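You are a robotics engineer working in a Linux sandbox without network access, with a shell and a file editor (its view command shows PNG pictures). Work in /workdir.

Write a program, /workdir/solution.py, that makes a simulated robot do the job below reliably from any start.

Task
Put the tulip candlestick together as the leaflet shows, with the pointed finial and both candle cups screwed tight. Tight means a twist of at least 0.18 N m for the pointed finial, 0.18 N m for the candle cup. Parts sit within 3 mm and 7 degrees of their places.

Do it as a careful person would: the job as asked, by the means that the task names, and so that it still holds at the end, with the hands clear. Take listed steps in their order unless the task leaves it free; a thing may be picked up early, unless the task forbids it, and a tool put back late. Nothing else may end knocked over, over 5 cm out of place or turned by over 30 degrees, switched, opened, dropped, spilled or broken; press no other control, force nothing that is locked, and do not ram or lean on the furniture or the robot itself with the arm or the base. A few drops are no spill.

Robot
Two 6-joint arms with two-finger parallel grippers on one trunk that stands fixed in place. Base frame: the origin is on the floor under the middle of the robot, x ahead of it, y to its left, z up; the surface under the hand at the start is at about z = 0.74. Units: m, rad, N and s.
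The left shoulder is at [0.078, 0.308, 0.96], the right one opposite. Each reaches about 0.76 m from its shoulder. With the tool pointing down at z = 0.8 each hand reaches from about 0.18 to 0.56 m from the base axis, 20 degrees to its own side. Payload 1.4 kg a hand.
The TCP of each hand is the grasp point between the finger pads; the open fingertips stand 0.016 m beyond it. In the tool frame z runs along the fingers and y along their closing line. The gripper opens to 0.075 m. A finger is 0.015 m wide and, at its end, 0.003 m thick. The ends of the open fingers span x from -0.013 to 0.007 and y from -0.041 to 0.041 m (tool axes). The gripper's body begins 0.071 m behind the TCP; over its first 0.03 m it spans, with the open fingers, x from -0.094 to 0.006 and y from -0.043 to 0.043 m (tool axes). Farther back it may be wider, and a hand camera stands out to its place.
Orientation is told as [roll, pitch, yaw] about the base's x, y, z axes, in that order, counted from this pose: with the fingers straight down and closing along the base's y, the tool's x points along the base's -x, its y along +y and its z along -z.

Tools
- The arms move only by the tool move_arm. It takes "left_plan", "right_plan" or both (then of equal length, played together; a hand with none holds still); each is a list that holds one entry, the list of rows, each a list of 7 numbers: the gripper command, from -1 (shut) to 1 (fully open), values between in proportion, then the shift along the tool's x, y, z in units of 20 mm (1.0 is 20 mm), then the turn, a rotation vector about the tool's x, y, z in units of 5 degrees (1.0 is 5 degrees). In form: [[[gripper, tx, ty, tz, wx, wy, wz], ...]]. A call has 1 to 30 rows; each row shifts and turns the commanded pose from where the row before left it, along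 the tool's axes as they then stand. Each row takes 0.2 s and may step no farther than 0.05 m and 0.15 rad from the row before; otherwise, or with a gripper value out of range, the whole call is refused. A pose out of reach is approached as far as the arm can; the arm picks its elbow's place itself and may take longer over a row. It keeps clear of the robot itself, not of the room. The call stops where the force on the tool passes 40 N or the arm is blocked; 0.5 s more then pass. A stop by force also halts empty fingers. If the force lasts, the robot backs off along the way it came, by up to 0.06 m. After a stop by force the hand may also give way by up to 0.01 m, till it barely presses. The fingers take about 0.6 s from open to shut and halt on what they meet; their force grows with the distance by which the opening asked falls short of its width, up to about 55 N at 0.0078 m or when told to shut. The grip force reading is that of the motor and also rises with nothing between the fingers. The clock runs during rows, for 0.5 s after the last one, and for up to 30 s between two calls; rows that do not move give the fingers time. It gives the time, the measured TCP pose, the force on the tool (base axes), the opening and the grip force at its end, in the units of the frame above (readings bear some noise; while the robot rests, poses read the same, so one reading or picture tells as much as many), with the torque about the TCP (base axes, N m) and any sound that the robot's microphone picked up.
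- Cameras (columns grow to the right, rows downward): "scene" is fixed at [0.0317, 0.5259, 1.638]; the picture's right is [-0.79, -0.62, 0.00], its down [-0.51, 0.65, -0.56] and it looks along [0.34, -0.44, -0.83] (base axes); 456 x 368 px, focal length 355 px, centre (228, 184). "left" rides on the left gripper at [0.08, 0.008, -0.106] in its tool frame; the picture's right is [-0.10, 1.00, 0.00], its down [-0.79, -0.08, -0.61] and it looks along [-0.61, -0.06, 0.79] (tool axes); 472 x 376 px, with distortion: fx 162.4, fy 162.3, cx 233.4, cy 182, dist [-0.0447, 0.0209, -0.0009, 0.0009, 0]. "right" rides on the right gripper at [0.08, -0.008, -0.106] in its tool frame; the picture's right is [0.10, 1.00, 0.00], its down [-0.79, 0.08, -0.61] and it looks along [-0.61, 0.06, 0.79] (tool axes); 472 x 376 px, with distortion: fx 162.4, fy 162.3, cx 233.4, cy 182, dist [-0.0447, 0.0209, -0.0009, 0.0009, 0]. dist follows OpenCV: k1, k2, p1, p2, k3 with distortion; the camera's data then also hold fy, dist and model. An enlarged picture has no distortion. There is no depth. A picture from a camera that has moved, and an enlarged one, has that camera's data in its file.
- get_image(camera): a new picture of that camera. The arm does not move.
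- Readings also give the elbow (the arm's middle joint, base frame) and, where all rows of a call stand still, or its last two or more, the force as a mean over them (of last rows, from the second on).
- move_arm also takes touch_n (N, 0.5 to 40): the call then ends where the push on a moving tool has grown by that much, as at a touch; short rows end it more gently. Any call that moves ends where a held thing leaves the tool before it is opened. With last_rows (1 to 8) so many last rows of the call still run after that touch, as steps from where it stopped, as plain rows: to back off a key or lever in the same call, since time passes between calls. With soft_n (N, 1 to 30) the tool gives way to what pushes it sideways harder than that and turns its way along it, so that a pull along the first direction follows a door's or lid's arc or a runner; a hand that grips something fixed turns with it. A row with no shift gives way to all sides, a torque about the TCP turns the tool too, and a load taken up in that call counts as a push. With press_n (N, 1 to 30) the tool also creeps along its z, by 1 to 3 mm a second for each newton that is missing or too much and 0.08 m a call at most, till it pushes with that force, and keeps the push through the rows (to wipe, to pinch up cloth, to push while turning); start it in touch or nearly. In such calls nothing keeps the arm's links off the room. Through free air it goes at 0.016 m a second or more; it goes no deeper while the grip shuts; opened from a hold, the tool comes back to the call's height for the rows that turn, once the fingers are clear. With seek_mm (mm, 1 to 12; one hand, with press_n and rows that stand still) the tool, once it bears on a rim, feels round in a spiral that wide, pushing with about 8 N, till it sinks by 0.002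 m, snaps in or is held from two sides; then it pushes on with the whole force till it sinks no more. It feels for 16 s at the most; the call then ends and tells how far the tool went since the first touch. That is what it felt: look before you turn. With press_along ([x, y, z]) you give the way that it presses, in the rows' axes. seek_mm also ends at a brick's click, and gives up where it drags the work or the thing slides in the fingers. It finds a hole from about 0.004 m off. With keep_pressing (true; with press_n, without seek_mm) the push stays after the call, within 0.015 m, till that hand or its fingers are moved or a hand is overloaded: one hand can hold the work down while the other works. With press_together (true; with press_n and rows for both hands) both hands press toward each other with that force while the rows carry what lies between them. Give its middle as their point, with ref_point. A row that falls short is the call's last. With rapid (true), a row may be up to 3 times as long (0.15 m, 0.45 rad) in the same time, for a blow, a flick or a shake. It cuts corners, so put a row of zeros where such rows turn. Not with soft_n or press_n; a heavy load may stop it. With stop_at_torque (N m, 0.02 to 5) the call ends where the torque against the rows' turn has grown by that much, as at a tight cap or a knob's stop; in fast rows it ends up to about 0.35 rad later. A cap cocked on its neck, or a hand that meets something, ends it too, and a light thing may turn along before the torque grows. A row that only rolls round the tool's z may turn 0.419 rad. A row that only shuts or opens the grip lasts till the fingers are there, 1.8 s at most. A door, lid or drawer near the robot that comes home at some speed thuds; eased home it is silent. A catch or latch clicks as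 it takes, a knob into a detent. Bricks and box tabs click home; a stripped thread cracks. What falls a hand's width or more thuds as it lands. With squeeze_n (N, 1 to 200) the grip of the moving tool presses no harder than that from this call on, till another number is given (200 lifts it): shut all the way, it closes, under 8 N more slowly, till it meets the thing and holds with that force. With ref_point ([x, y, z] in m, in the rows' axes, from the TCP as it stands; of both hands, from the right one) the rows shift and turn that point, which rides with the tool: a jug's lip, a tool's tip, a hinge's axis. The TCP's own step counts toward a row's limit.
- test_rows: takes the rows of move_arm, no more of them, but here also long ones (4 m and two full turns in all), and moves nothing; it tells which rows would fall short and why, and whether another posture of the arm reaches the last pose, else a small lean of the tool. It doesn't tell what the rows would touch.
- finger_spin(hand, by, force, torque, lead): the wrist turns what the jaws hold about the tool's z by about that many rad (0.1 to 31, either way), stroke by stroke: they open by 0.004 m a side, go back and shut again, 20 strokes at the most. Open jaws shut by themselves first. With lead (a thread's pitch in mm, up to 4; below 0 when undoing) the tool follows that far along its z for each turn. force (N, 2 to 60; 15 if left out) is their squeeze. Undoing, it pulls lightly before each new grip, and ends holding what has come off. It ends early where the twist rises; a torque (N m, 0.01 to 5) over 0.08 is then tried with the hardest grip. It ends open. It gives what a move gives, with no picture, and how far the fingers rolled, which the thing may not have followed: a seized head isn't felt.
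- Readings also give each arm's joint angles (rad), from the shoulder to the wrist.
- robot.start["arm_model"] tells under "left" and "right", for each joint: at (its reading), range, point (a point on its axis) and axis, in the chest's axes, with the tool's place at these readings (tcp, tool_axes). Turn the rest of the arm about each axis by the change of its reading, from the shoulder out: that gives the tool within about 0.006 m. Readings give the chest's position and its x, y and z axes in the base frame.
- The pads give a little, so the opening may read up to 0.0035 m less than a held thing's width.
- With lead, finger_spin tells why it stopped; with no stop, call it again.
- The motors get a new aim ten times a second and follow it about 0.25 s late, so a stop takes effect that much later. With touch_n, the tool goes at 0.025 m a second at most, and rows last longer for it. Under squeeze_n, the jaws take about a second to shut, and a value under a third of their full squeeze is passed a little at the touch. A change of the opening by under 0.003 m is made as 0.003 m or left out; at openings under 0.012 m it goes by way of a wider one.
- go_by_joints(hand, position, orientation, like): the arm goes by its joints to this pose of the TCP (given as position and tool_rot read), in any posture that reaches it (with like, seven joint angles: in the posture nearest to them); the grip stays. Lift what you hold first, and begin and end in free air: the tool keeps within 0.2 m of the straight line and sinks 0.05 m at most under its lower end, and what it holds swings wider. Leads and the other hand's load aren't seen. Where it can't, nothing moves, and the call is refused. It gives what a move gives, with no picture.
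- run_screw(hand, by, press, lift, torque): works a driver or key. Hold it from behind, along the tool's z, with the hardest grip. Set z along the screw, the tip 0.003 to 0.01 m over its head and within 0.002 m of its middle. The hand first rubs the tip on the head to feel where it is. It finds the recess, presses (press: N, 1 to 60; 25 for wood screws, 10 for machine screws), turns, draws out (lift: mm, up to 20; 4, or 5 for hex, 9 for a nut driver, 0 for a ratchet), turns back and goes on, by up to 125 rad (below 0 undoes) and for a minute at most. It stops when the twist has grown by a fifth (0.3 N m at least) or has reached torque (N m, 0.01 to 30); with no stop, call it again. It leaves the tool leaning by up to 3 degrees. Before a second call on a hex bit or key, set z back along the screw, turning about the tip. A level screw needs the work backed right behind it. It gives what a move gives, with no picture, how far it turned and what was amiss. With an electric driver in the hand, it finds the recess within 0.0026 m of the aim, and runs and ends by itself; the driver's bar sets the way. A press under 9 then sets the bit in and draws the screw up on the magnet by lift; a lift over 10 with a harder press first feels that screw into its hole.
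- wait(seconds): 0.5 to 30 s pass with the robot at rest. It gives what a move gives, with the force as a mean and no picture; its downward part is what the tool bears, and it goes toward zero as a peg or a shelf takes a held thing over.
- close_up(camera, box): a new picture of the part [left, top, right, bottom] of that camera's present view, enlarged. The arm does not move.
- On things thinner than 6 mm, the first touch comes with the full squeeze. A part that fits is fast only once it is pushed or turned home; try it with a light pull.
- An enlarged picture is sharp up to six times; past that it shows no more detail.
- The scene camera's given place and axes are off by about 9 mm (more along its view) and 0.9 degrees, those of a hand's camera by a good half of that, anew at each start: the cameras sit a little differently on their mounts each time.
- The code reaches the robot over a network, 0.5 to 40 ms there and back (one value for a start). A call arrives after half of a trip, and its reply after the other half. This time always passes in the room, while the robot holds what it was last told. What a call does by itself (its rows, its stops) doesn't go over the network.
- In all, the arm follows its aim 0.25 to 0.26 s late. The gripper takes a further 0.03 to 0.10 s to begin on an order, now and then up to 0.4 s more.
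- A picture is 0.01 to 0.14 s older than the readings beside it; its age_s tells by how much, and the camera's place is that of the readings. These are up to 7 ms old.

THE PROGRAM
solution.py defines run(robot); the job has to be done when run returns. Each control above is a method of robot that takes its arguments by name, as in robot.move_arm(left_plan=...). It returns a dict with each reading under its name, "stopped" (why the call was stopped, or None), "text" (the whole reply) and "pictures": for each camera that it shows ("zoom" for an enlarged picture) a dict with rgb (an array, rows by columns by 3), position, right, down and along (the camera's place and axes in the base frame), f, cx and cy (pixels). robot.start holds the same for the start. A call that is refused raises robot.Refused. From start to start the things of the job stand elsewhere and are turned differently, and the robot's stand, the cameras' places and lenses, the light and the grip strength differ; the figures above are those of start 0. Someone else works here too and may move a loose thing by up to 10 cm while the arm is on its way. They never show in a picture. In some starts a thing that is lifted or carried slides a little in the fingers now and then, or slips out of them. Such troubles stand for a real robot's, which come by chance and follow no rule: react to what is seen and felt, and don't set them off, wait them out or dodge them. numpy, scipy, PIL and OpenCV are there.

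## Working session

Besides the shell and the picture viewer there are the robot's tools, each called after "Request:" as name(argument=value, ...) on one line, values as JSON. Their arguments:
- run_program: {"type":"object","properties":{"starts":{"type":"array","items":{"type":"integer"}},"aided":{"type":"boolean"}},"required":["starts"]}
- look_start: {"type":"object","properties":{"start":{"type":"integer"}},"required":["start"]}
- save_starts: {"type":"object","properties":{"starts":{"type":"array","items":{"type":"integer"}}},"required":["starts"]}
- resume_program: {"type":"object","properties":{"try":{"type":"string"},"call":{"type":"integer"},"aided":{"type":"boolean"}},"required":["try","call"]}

Start 0 reads:
t: 0.0
left_position: [0.2869, 0.4249, 0.9612]
left_tool_rot: [0.012, 0.007, 0.004]
left_wrist_force: [0.6, -0.1, 0.2]
left_moment: [0.01, 0.0, -0.03]
left_finger_gap: 0.0749
left_grasp_force: 0.0
left_joint angles: [-0.426, 0.103, 0.0, 1.792, 1.246, 1.585, -0.421]
left_elbow: [0.1028, 0.319, 1.223]
right_position: [0.3249, -0.2254, 0.9636]
right_tool_rot: [0.012, -0.012, 0.0]
right_wrist_force: [-0.3, 0.0, 0.0]
right_moment: [0.0, 0.04, -0.02]
right_finger_gap: 0.0749
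right_grasp_force: 0.1
right_joint angles: [0.232, 0.162, 0.0, 1.712, 1.251, 1.562, 0.232]
right_elbow: [0.121, -0.286, 1.2212]
chest position: [0.0, 0.0001, 0.9599]
chest axes: [[1.0, -0.0004, 0.0], [0.0004, 1.0, 0.0], [0.0, 0.0, 1.0]]
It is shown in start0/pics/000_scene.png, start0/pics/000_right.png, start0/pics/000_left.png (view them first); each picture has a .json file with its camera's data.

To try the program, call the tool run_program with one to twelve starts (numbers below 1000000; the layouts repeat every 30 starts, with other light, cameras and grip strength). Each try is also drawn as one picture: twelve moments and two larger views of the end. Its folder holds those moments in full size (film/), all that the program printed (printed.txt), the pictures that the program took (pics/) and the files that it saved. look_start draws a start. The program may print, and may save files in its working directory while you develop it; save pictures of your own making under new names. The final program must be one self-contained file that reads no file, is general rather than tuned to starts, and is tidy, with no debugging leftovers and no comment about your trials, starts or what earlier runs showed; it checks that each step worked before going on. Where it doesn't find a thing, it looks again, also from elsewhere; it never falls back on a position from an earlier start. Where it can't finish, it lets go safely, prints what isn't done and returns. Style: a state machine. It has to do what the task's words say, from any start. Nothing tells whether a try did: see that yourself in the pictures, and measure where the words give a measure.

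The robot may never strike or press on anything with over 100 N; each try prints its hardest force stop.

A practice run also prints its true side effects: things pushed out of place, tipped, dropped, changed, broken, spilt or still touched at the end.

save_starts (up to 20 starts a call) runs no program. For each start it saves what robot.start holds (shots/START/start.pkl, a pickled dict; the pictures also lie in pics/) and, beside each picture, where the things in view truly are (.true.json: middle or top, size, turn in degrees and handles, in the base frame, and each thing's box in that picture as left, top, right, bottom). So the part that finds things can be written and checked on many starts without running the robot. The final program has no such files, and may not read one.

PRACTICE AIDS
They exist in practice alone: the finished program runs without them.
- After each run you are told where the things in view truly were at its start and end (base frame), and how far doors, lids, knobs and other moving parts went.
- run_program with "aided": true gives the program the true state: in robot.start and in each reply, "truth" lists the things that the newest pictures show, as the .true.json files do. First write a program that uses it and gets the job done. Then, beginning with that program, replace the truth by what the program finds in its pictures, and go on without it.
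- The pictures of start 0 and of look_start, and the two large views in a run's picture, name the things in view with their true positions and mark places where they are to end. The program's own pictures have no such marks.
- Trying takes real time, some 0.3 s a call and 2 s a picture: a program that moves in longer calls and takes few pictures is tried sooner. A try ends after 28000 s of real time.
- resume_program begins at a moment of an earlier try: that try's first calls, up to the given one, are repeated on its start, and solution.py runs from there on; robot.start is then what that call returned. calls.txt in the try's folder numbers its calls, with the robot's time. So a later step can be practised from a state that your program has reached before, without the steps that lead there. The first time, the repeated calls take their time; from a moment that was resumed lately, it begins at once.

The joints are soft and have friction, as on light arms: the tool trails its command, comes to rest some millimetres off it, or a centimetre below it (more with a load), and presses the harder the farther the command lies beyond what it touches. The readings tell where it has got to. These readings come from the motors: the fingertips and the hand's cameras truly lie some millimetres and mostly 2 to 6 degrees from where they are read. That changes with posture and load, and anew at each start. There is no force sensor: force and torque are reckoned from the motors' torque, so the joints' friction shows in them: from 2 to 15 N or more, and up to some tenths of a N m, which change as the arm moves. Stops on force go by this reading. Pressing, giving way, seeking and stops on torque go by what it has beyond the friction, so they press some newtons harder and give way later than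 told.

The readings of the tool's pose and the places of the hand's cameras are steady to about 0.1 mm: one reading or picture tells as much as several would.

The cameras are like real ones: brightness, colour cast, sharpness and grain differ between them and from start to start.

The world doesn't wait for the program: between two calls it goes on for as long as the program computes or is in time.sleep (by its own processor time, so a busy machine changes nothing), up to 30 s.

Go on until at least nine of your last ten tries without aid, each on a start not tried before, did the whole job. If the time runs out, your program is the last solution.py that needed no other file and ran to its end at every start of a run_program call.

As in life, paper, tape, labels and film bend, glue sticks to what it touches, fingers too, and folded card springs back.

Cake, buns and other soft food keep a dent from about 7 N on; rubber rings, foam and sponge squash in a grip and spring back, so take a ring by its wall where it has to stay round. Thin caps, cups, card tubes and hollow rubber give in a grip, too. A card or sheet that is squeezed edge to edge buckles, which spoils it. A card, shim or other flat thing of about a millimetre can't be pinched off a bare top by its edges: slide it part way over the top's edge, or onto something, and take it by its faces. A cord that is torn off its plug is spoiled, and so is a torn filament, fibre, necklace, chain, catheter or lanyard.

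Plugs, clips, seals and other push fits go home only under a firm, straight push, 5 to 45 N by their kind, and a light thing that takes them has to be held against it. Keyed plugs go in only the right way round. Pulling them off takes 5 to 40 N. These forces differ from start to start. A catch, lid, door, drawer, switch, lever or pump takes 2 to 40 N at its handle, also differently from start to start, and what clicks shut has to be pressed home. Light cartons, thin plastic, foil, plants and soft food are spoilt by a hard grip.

```bash
cd /workdir; ls -laR . | head -50; cat start0/pics/*.json; nproc; free -g; python3 -c "import cv2, scipy, numpy; print(cv2.__version__, scipy.__version__, numpy.__version__)"; python3 --version; pip list 2>/dev/null
```

```text
.:
total 16
drwxr-xr-x  4 agent agent 4096 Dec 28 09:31 .
drwxr-xr-x 22 root  root  4096 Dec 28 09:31 ..
drwxr-xr-x  2 agent agent 4096 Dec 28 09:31 pics
drwxr-xr-x  3 agent agent 4096 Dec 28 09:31 start0

./pics:
total 8
drwxr-xr-x 2 agent agent 4096 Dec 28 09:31 .
drwxr-xr-x 4 agent agent 4096 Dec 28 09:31 ..

./start0:
total 12
drwxr-xr-x 3 agent agent 4096 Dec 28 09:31 .
drwxr-xr-x 4 agent agent 4096 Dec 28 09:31 ..
drwxr-xr-x 2 agent agent 4096 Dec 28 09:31 pics

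./start0/pics:
total 852
drwxr-xr-x 2 agent agent   4096 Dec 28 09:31 .
drwxr-xr-x 3 agent agent   4096 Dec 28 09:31 ..
-rw-r--r-- 1 agent agent    277 Jan  1  1970 000_left.json
-rw-r--r-- 1 agent agent 264131 Jan  1  1970 000_left.png
-rw-r--r-- 1 agent agent    276 Jan  1  1970 000_right.json
-rw-r--r-- 1 agent agent 262412 Jan  1  1970 000_right.png
-rw-r--r-- 1 agent agent    198 Jan  1  1970 000_scene.json
-rw-r--r-- 1 agent agent 318586 Jan  1  1970 000_scene.png
{"position": [0.2082, 0.4309, 1.0674], "right": [0.093, 0.9956, 0.0113], "down": [0.7902, -0.0807, 0.6076], "along": [0.6058, -0.0476, -0.7942], "f": 162.4, "cx": 233.4, "cy": 182.0, "fy": 162.3, "dist": [-0.0447, 0.0209, -0.0009, 0.0009, 0], "model": "radial", "age_s": 0.038}{"position": [0.2437, -0.2347, 1.0688], "right": [-0.0987, 0.9951, 0.011], "down": [0.7779, 0.0703, 0.6244], "along": [0.6206, 0.0702, -0.781], "f": 162.4, "cx": 233.4, "cy": 182.0, "fy": 162.3, "dist": [-0.0447, 0.0209, -0.0009, 0.0009, 0], "model": "radial", "age_s": 0.046}{"position": [0.0317, 0.5259, 1.638], "right": [-0.7872, -0.6168, 0.0], "down": [-0.5121, 0.6536, -0.5573], "along": [0.3437, -0.4387, -0.8303], "f": 355.4, "cx": 228.0, "cy": 184.0, "age_s": 0.041}2
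               total        used        free      shared  buff/cache   available
Mem:               3           0           3           0           0           3
Swap:              0           0           0
4.12.0 1.16.1 2.3.5
Python 3.13.15
```

View /workdir/start0/pics/000_scene.png

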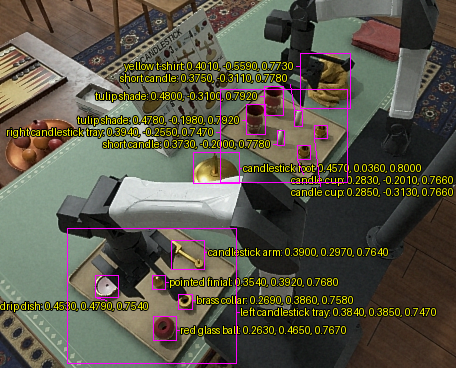

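View /workdir/start0/pics/000_right.png

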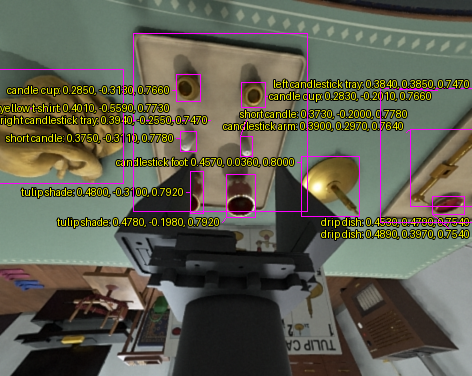

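View /workdir/start0/pics/000_left.png

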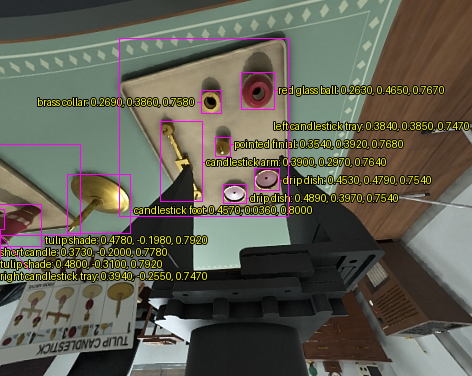

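Request:
save_starts(starts=[0,1,2,3,4,5,6,7,8,9,10,11,12,13,14])

```text
shots/0: start.pkl, pics/000_scene.true.json, pics/000_right.true.json, pics/000_left.true.json
shots/1: start.pkl, pics/000_scene.true.json, pics/000_right.true.json, pics/000_left.true.json
shots/2: start.pkl, pics/000_scene.true.json, pics/000_right.true.json, pics/000_left.true.json
shots/3: start.pkl, pics/000_scene.true.json, pics/000_right.true.json, pics/000_left.true.json
shots/4: start.pkl, pics/000_scene.true.json, pics/000_right.true.json, pics/000_left.true.json
shots/5: start.pkl, pics/000_scene.true.json, pics/000_right.true.json, pics/000_left.true.json
shots/6: start.pkl, pics/000_scene.true.json, pics/000_right.true.json, pics/000_left.true.json
shots/7: start.pkl, pics/000_scene.true.json, pics/000_right.true.json, pics/000_left.true.json
shots/8: start.pkl, pics/000_scene.true.json, pics/000_right.true.json, pics/000_left.true.json
shots/9: start.pkl, pics/000_scene.true.json, pics/000_right.true.json, pics/000_left.true.json
shots/10: start.pkl, pics/000_scene.true.json, pics/000_right.true.json, pics/000_left.true.json
shots/11: start.pkl, pics/000_scene.true.json, pics/000_right.true.json, pics/000_left.true.json
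shots/12: start.pkl, pics/000_scene.true.json, pics/000_right.true.json, pics/000_left.true.json
shots/13: start.pkl, pics/000_scene.true.json, pics/000_right.true.json, pics/000_left.true.json
shots/14: start.pkl, pics/000_scene.true.json, pics/000_right.true.json, pics/000_left.true.json
```

Request:
look_start(start=1)

```text
t: 0.0
left_position: [0.3065, 0.3804, 0.9618]
left_tool_rot: [0.012, 0.014, 0.004]
left_wrist_force: [-0.2, -0.3, 0.2]
left_moment: [0.05, -0.01, 0.01]
left_finger_gap: 0.075
left_grasp_force: 0.2
left_joint angles: [-0.264, 0.124, 0.0, 1.77, 1.258, 1.587, -0.26]
left_elbow: [0.1111, 0.314, 1.222]
right_position: [0.1914, -0.5244, 0.9639]
right_tool_rot: [-0.01, -0.007, -0.004]
right_wrist_force: [0.7, 0.3, 1.1]
right_moment: [0.0, -0.01, 0.0]
right_finger_gap: 0.075
right_grasp_force: 0.1
right_joint angles: [-0.906, 0.038, 0.0, 1.848, 1.241, 1.573, -0.902]
right_elbow: [0.079, -0.3238, 1.2242]
chest position: [-0.0001, 0.0001, 0.9602]
chest axes: [[1.0, -0.0004, 0.0], [0.0004, 1.0, 0.0], [0.0, 0.0, 1.0]]
pictures: runs/002_start1/pics/000_scene.png, runs/002_start1/pics/000_right.png, runs/002_start1/pics/000_left.png
```

```bash
cd /workdir; ls -R shots/0 runs; cat shots/0/pics/000_scene.true.json; echo; python3 -c "
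import pickle
s=pickle.load(open('shots/0/start.pkl','rb'))
for k,v in s.items():
    if k=='pictures':
        for c,p in v.items():
            print(c,{a:(b if a!='rgb' else b.shape) for a,b in p.items()})
    else: print(k,':',v)
"
```

```text
runs:
002_start1

runs/002_start1:
pics

runs/002_start1/pics:
000_left.json
000_left.png
000_right.json
000_right.png
000_scene.json
000_scene.png

shots/0:
pics
start.pkl

shots/0/pics:
000_left.json
000_left.png
000_left.true.json
000_right.json
000_right.png
000_right.true.json
000_scene.json
000_scene.png
000_scene.true.json
{"time_s": 0.0, "things": [{"name": "candlestick foot", "centre": [0.457, 0.036, 0.8], "size": [0.144, 0.144, 0.12], "yaw": -79.0, "tilt": 0, "foot_top_z": [0.74, 0.86], "box": [193, 152, 239, 183]}, {"name": "red glass ball", "centre": [0.263, 0.465, 0.767], "size": [0.052, 0.049, 0.042], "yaw": -86.0, "tilt": 0, "foot_top_z": [0.746, 0.788], "box": [153, 316, 176, 340]}, {"name": "brass collar", "centre": [0.269, 0.386, 0.758], "size": [0.032, 0.03, 0.024], "yaw": -86.0, "tilt": 0, "foot_top_z": [0.746, 0.77], "box": [178, 294, 192, 309]}, {"name": "candlestick arm", "centre": [0.39, 0.297, 0.764], "size": [0.194, 0.028, 0.036], "yaw": 4.0, "tilt": 0, "foot_top_z": [0.746, 0.782], "box": [171, 240, 204, 269]}, {"name": "drip dish", "centre": [0.453, 0.479, 0.754], "size": [0.058, 0.058, 0.016], "yaw": -86.0, "tilt": 0, "foot_top_z": [0.746, 0.762], "box": [95, 275, 118, 297]}, {"name": "short candle", "centre": [0.373, -0.2, 0.778], "size": [0.018, 0.018, 0.064], "yaw": -89.0, "tilt": 0, "foot_top_z": [0.746, 0.81], "box": [277, 130, 284, 145]}, {"name": "tulip shade", "centre": [0.478, -0.198, 0.792], "size": [0.06, 0.057, 0.092], "yaw": -89.0, "tilt": 0, "foot_top_z": [0.746, 0.838], "box": [246,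 104, 265, 134]}, {"name": "drip dish", "centre": [0.489, 0.397, 0.754], "size": [0.058, 0.058, 0.016], "yaw": -86.0, "tilt": 0, "foot_top_z": [0.746, 0.762]}, {"name": "short candle", "centre": [0.375, -0.311, 0.778], "size": [0.018, 0.018, 0.064], "yaw": -89.0, "tilt": 0, "foot_top_z": [0.746, 0.81], "box": [294, 110, 302, 126]}, {"name": "tulip shade", "centre": [0.48, -0.31, 0.792], "size": [0.06, 0.057, 0.092], "yaw": -89.0, "tilt": 0, "foot_top_z": [0.746, 0.838], "box": [264, 86, 283, 115]}, {"name": "pointed finial", "centre": [0.354, 0.392, 0.768], "size": [0.03, 0.03, 0.044], "yaw": -86.0, "tilt": 0, "foot_top_z": [0.746, 0.79], "box": [152, 275, 165, 289]}, {"name": "candle cup", "centre": [0.283, -0.201, 0.766], "size": [0.041, 0.041, 0.04], "yaw": -89.0, "tilt": 0, "foot_top_z": [0.746, 0.786], "box": [297, 145, 310, 159]}, {"name": "candle cup", "centre": [0.285, -0.313, 0.766], "size": [0.041, 0.041, 0.04], "yaw": -89.0, "tilt": 0, "foot_top_z": [0.746, 0.786], "box": [314, 125, 327, 138]}, {"name": "right candlestick tray", "centre": [0.394, -0.255, 0.747], "size": [0.28, 0.35, 0.014], "yaw": -89.0, "tilt": 0, "foot_top_z": [0.74, 0.754], "box": [220, 89, 347, 182]}, {"name": "left candlestick tray", "centre": [0.384, 0.385, 0.747], "size": [0.28, 0.35, 0.014], "yaw": -86.0, "tilt": 0, "foot_top_z": [0.74, 0.754], "box": [67, 228, 236, 363]}, {"name": "yellow t-shirt", "centre": [0.401, -0.559, 0.773], "corners": [[0.428, -0.665, 0.748], [0.523, -0.561, 0.742], [0.328, -0.454, 0.747], [0.297, -0.545, 0.741]], "top_z": 0.857, "own_corners": [[0.337, -0.554, 0.741], [0.375, -0.564, 0.741], [0.426, -0.652, 0.741], [0.351, -0.48, 0.741]], "lies_open": 0.22, "neck": [0.498, -0.575, 0.741], "box": [300, 53, 350, 108]}]}
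stopped : None
text : t: 0.0
left_position: [0.2869, 0.4249, 0.9612]
left_tool_rot: [0.012, 0.007, 0.004]
left_wrist_force: [0.6, -0.1, 0.2]
left_moment: [0.01, 0.0, -0.03]
left_finger_gap: 0.0749
left_grasp_force: 0.0
left_joint angles: [-0.426, 0.103, 0.0, 1.792, 1.246, 1.585, -0.421]
left_elbow: [0.1028, 0.319, 1.223]
right_position: [0.3249, -0.2254, 0.9636]
right_tool_rot: [0.012, -0.012, 0.0]
right_wrist_force: [-0.3, 0.0, 0.0]
right_moment: [0.0, 0.04, -0.02]
right_finger_gap: 0.0749
right_grasp_force: 0.1
right_joint angles: [0.232, 0.162, 0.0, 1.712, 1.251, 1.562, 0.232]
right_elbow: [0.121, -0.286, 1.2212]
chest position: [0.0, 0.0001, 0.9599]
chest axes: [[1.0, -0.0004, 0.0], [0.0004, 1.0, 0.0], [0.0, 0.0, 1.0]]
t : 0.0
left_position : [0.2869, 0.4249, 0.9612]
left_tool_rot : [0.012, 0.007, 0.004]
left_wrist_force : [0.6, -0.1, 0.2]
left_moment : [0.01, 0.0, -0.03]
left_finger_gap : 0.0749
left_grasp_force : 0.0
left_joint angles : [-0.426, 0.103, 0.0, 1.792, 1.246, 1.585, -0.421]
left_elbow : [0.1028, 0.319, 1.223]
right_position : [0.3249, -0.2254, 0.9636]
right_tool_rot : [0.012, -0.012, 0.0]
right_wrist_force : [-0.3, 0.0, 0.0]
right_moment : [0.0, 0.04, -0.02]
right_finger_gap : 0.0749
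right_grasp_force : 0.1
right_joint angles : [0.232, 0.162, 0.0, 1.712, 1.251, 1.562, 0.232]
right_elbow : [0.121, -0.286, 1.2212]
chest position : [0.0, 0.0001, 0.9599]
chest axes : [[1.0, -0.0004, 0.0], [0.0004, 1.0, 0.0], [0.0, 0.0, 1.0]]
scene {'position': array([0.0317, 0.5259, 1.638 ]), 'right': array([-0.7872, -0.6168,  0.    ]), 'down': array([-0.5121,  0.6536, -0.5573]), 'along': array([ 0.3437, -0.4387, -0.8303]), 'f': 355.4, 'cx': 228.0, 'cy': 184.0, 'age_s': 0.041, 'rgb': (368, 456, 3)}
right {'position': array([ 0.2437, -0.2347,  1.0688]), 'right': array([-0.0987,  0.9951,  0.011 ]), 'down': array([0.7779, 0.0703, 0.6244]), 'along': array([ 0.6206,  0.0702, -0.781 ]), 'f': 162.4, 'cx': 233.4, 'cy': 182.0, 'fy': 162.3, 'dist': array([-0.0447,  0.0209, -0.0009,  0.0009,  0.    ]), 'model': 'radial', 'age_s': 0.046, 'rgb': (376, 472, 3)}
left {'position': array([0.2082, 0.4309, 1.0674]), 'right': array([0.093 , 0.9956, 0.0113]), 'down': array([ 0.7902, -0.0807,  0.6076]), 'along': array([ 0.6058, -0.0476, -0.7942]), 'f': 162.4, 'cx': 233.4, 'cy': 182.0, 'fy': 162.3, 'dist': array([-0.0447,  0.0209, -0.0009,  0.0009,  0.    ]), 'model': 'radial', 'age_s': 0.038, 'rgb': (376, 472, 3)}
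arm_model : {'left': {'at': [-0.42551, 0.10332, 0.0, 1.79263, 1.24651, 1.58406, -0.42132], 'range': [[-2.58309, 3.01942], [-1.53589, 2.05949], [0.0, 0.0], [0.03491, 3.05433], [-1.53589, 1.53589], [0.03491, 3.10669], [-2.05949, 2.05949]], 'point': [[0.06, 0.3, -0.0409], [0.0782, 0.3082, 0.0], [0.0782, 0.3082, 0.0], [0.103, 0.3195, 0.2626], [0.3319, 0.4232, 0.2412], [0.3678, 0.4395, 0.1672], [0.3316, 0.4236, 0.1319]], 'axis': [[0.0, 0.0, -1.0], [-0.4128, 0.9108, 0.0], [0.0, 0.0, 0.0], [-0.4128, 0.9108, 0.0], [-0.4128, 0.9108, 0.0], [0.9108, 0.4128, -0.0008], [0.0062, -0.0118, 0.9999]], 'slides': [False, False, False, False, False, False, False], 'tcp': [0.2868, 0.425, 0.0012], 'tool_axes': [[-1.0, -0.0042, 0.0062], [-0.0041, 0.9999, 0.0118], [-0.0062, 0.0118, -0.9999]]}, 'right': {'at': [0.2323, 0.16249, 0.0, 1.71217, 1.25192, 1.56172, 0.23178], 'range': [[-2.58309, 3.01942], [-1.53589, 2.05949], [0.0, 0.0], [0.03491, 3.05433], [-1.53589, 1.53589], [0.03491, 3.10669], [-2.05949, 2.05949]], 'point': [[0.06, -0.3, -0.0409], [0.0795, -0.2954, 0.0], [0.0795, -0.2954, 0.0], [0.121, -0.2855, 0.2605], [0.366, -0.2276, 0.2445], [0.4055, -0.2183, 0.1711], [0.3675, -0.2269, 0.1352]], 'axis': [[0.0, 0.0, 1.0], [-0.2302, 0.9731, 0.0], [0.0, 0.0, 0.0], [-0.2302, 0.9731, 0.0], [-0.2302, 0.9731, 0.0], [-0.973, -0.2302, -0.0151], [0.0126, 0.0123, -0.9998]], 'slides': [False, False, False, False, False, False, False], 'tcp': [0.3252, -0.2253, 0.0037], 'tool_axes': [[-0.9999, -0.0005, -0.0126], [-0.0006, 0.9999, 0.0123], [0.0126, 0.0123, -0.9998]]}}
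```

View /workdir/runs/002_start1/pics/000_scene.png

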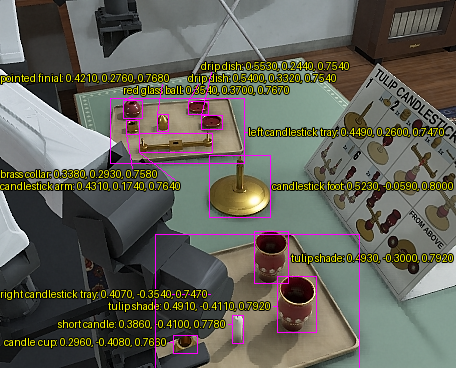

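Request:
save_starts(starts=[15,16,17,18,19,20,21,22,23,24,25,26,27,28,29])

```text
shots/15: start.pkl, pics/000_scene.true.json, pics/000_right.true.json, pics/000_left.true.json
shots/16: start.pkl, pics/000_scene.true.json, pics/000_right.true.json, pics/000_left.true.json
shots/17: start.pkl, pics/000_scene.true.json, pics/000_right.true.json, pics/000_left.true.json
shots/18: start.pkl, pics/000_scene.true.json, pics/000_right.true.json, pics/000_left.true.json
shots/19: start.pkl, pics/000_scene.true.json, pics/000_right.true.json, pics/000_left.true.json
shots/20: start.pkl, pics/000_scene.true.json, pics/000_right.true.json, pics/000_left.true.json
shots/21: start.pkl, pics/000_scene.true.json, pics/000_right.true.json, pics/000_left.true.json
shots/22: start.pkl, pics/000_scene.true.json, pics/000_right.true.json, pics/000_left.true.json
shots/23: start.pkl, pics/000_scene.true.json, pics/000_right.true.json, pics/000_left.true.json
shots/24: start.pkl, pics/000_scene.true.json, pics/000_right.true.json, pics/000_left.true.json
shots/25: start.pkl, pics/000_scene.true.json, pics/000_right.true.json, pics/000_left.true.json
shots/26: start.pkl, pics/000_scene.true.json, pics/000_right.true.json, pics/000_left.true.json
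shots/27: start.pkl, pics/000_scene.true.json, pics/000_right.true.json, pics/000_left.true.json
shots/28: start.pkl, pics/000_scene.true.json, pics/000_right.true.json, pics/000_left.true.json
shots/29: start.pkl, pics/000_scene.true.json, pics/000_right.true.json, pics/000_left.true.json
```

```bash
cd /workdir; cat > solution.py <<'EOF'
import numpy as np, pickle
from PIL import Image
def run(robot):
    def cu(cam, box, name):
        r = robot.close_up(camera=cam, box=box)
        p = r['pictures']['zoom']
        print(name, {k:(v if k!='rgb' else v.shape) for k,v in p.items()}, r['text'])
        Image.fromarray(p['rgb']).save(name+'.png')
    cu('scene',[296,55,456,300],'leaf')
    cu('scene',[330,70,456,170],'leaf1')
    cu('scene',[300,130,426,230],'leaf2')
    cu('scene',[330,170,456,280],'leaf3')
    cu('scene',[110,90,240,170],'ltray')
    cu('scene',[190,140,290,225],'foot')
    cu('scene',[160,220,340,368],'rtray')
    print([m for m in dir(robot) if not m.startswith('__')])
EOF
```

```text
(no output)
```

Request:
run_program(starts=[1], aided=true)

```text
start 1: the program ran to its end; ended at 1 s after 7 calls; force stops 0; side effects: none; picture: runs/004_start1/film.png
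truly, at the start (base frame, m): candlestick foot middle [0.523, -0.059, 0.8], turned -69.0 degrees; red glass ball middle [0.354, 0.37, 0.767], turned -102.0 degrees; brass collar middle [0.338, 0.293, 0.758], turned -102.0 degrees; candlestick arm middle [0.431, 0.174, 0.764], turned -12.0 degrees; drip dish middle [0.54, 0.332, 0.754], turned -102.0 degrees; tulip shade middle [0.493, -0.3, 0.792], turned -91.0 degrees; drip dish middle [0.553, 0.244, 0.754], turned -102.0 degrees; short candle middle [0.386, -0.41, 0.778], turned -91.0 degrees; tulip shade middle [0.491, -0.411, 0.792], turned -91.0 degrees; pointed finial middle [0.421, 0.276, 0.768], turned -102.0 degrees; candle cup middle [0.298, -0.297, 0.766], turned -91.0 degrees; candle cup middle [0.296, -0.408, 0.766], turned -91.0 degrees; left candlestick tray middle [0.449, 0.26, 0.747], turned -102.0 degrees; right candlestick tray middle [0.407, -0.354, 0.747], turned -91.0 degrees; yellow t-shirt middle [0.451, -0.659, 0.773], its own corners (two of the hem, then the upper outer ends) [[0.387, -0.654, 0.741], [0.425, -0.664, 0.741], [0.476, -0.752, 0.741], [0.401, -0.58, 0.741]], the middle of its top edge [0.548, -0.675, 0.741], 22% lying open
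truly, at the end (base frame, m): candlestick foot middle [0.523, -0.059, 0.8], turned -69.0 degrees; red glass ball middle [0.354, 0.37, 0.767], turned -102.0 degrees; brass collar middle [0.338, 0.293, 0.758], turned -102.0 degrees; candlestick arm middle [0.431, 0.174, 0.764], turned -12.0 degrees; drip dish middle [0.54, 0.332, 0.754], turned -102.0 degrees; tulip shade middle [0.493, -0.3, 0.792], turned -91.0 degrees; drip dish middle [0.553, 0.244, 0.754], turned -102.0 degrees; short candle middle [0.386, -0.41, 0.778], turned -91.0 degrees; tulip shade middle [0.491, -0.411, 0.792], turned -91.0 degrees; pointed finial middle [0.421, 0.276, 0.768], turned -102.0 degrees; candle cup middle [0.298, -0.297, 0.766], turned -91.0 degrees; candle cup middle [0.296, -0.408, 0.766], turned -91.0 degrees; left candlestick tray middle [0.449, 0.26, 0.747], turned -102.0 degrees; right candlestick tray middle [0.407, -0.354, 0.747], turned -91.0 degrees; yellow t-shirt middle [0.451, -0.659, 0.773], its own corners (two of the hem, then the upper outer ends) [[0.387, -0.654, 0.741], [0.425, -0.664, 0.741], [0.476, -0.752, 0.741], [0.401, -0.58, 0.741]], the middle of its top edge [0.548, -0.675, 0.741], 22% lying open
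leaf {'position': array([ 0.2283, -0.8256,  1.4684]), 'right': array([ 0.9419, -0.3359,  0.    ]), 'down': array([-0.2189, -0.6136, -0.7587]), 'along': array([ 0.2549,  0.7146, -0.6515]), 'f': 700.0, 'cx': 113.5, 'cy': 193.8, 'age_s': 0.014, 'rgb': (368, 456, 3)} 1.50 times; it has an f, cx and cy of its own
leaf1 {'position': array([ 0.2283, -0.8256,  1.4684]), 'right': array([ 0.9419, -0.3359,  0.    ]), 'down': array([-0.2189, -0.6136, -0.7587]), 'along': array([ 0.2549,  0.7146, -0.6515]), 'f': 1686.5, 'cx': -369.1, 'cy': 415.6, 'age_s': 0.024, 'rgb': (368, 456, 3)} 3.62 times; it has an f, cx and cy of its own
leaf2 {'position': array([ 0.2283, -0.8256,  1.4684]), 'right': array([ 0.9419, -0.3359,  0.    ]), 'down': array([-0.2189, -0.6136, -0.7587]), 'along': array([ 0.2549,  0.7146, -0.6515]), 'f': 1686.5, 'cx': -260.6, 'cy': 198.5, 'age_s': 0.034, 'rgb': (368, 456, 3)} 3.62 times; it has an f, cx and cy of its own
leaf3 {'position': array([ 0.2283, -0.8256,  1.4684]), 'right': array([ 0.9419, -0.3359,  0.    ]), 'down': array([-0.2189, -0.6136, -0.7587]), 'along': array([ 0.2549,  0.7146, -0.6515]), 'f': 1559.0, 'cx': -306.8, 'cy': 46.8, 'age_s': 0.021, 'rgb': (368, 456, 3)} 3.35 times; it has an f, cx and cy of its own
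ltray {'position': array([ 0.2283, -0.8256,  1.4684]), 'right': array([ 0.9419, -0.3359,  0.    ]), 'down': array([-0.2189, -0.6136, -0.7587]), 'along': array([ 0.2549,  0.7146, -0.6515]), 'f': 1634.6, 'cx': 413.9, 'cy': 373.4, 'age_s': 0.031, 'rgb': (368, 456, 3)} 3.51 times; it has an f, cx and cy of its own
foot {'position': array([ 0.2283, -0.8256,  1.4684]), 'right': array([ 0.9419, -0.3359,  0.    ]), 'down': array([-0.2189, -0.6136, -0.7587]), 'along': array([ 0.2549,  0.7146, -0.6515]), 'f': 2017.6, 'cx': 176.0, 'cy': 190.5, 'age_s': 0.028, 'rgb': (368, 456, 3)} 4.33 times; it has an f, cx and cy of its own
rtray {'position': array([ 0.2283, -0.8256,  1.4684]), 'right': array([ 0.9419, -0.3359,  0.    ]), 'down': array([-0.2189, -0.6136, -0.7587]), 'along': array([ 0.2549,  0.7146, -0.6515]), 'f': 1158.7, 'cx': 173.3, 'cy': -89.5, 'age_s': 0.015, 'rgb': (368, 456, 3)} 2.49 times; it has an f, cx and cy of its own
['Refused', '_answer', '_n', 'start']
```

```bash
cd /workdir; ls -R runs/004_start1; cat runs/004_start1/calls.txt; mkdir -p tmp; cat > mont.py <<'EOF'
import sys
from PIL import Image, ImageDraw
def mont(files, out, cols=3, scale=1.0, label=True):
    ims=[Image.open(f).convert('RGB') for f in files]
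    w=int(max(i.width for i in ims)*scale); h=int(max(i.height for i in ims)*scale)
    rows=(len(ims)+cols-1)//cols
    M=Image.new('RGB',(w*cols,h*rows))
    for k,i in enumerate(ims):
        i=i.resize((int(i.width*scale),int(i.height*scale)),Image.LANCZOS)
        if label:
            ImageDraw.Draw(i).text((3,3),'/'.join(files[k].split('/')[-3:])[-48:],fill=(255,255,0))
        M.paste(i,((k%cols)*w,(k//cols)*h))
    M.save(out)
if __name__=='__main__':
    mont(sys.argv[4:],sys.argv[1],int(sys.argv[2]),float(sys.argv[3]))
EOF
cd runs/004_start1; python3 ../../mont.py ../../tmp/a.png 2 1.7 leaf.png leaf1.png leaf2.png leaf3.png;  python3 ../../mont.py ../../tmp/b.png 2 1.7 ltray.png foot.png rtray.png
```

```text
runs/004_start1:
calls.txt
film
film.png
foot.png
leaf.png
leaf1.png
leaf2.png
leaf3.png
ltray.png
pics
printed.txt
rtray.png
solution.py

runs/004_start1/film:
00_0s.png
01_0s.png
02_0s.png
03_0s.png
04_0s.png
05_0s.png
06_1s.png
07_1s.png
08_1s.png
09_1s.png
10_1s.png
11_1s.png

runs/004_start1/pics:
000_left.json
000_left.png
000_right.json
000_right.png
000_scene.json
000_scene.png
001_zoom.json
001_zoom.png
002_zoom.json
002_zoom.png
003_zoom.json
003_zoom.png
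004_zoom.json
004_zoom.png
005_zoom.json
005_zoom.png
006_zoom.json
006_zoom.png
007_zoom.json
007_zoom.png
1 0.1 s close_up
2 0.2 s close_up
3 0.3 s close_up
4 0.4 s close_up
5 0.5 s close_up
6 0.6 s close_up
7 0.8 s close_up
```

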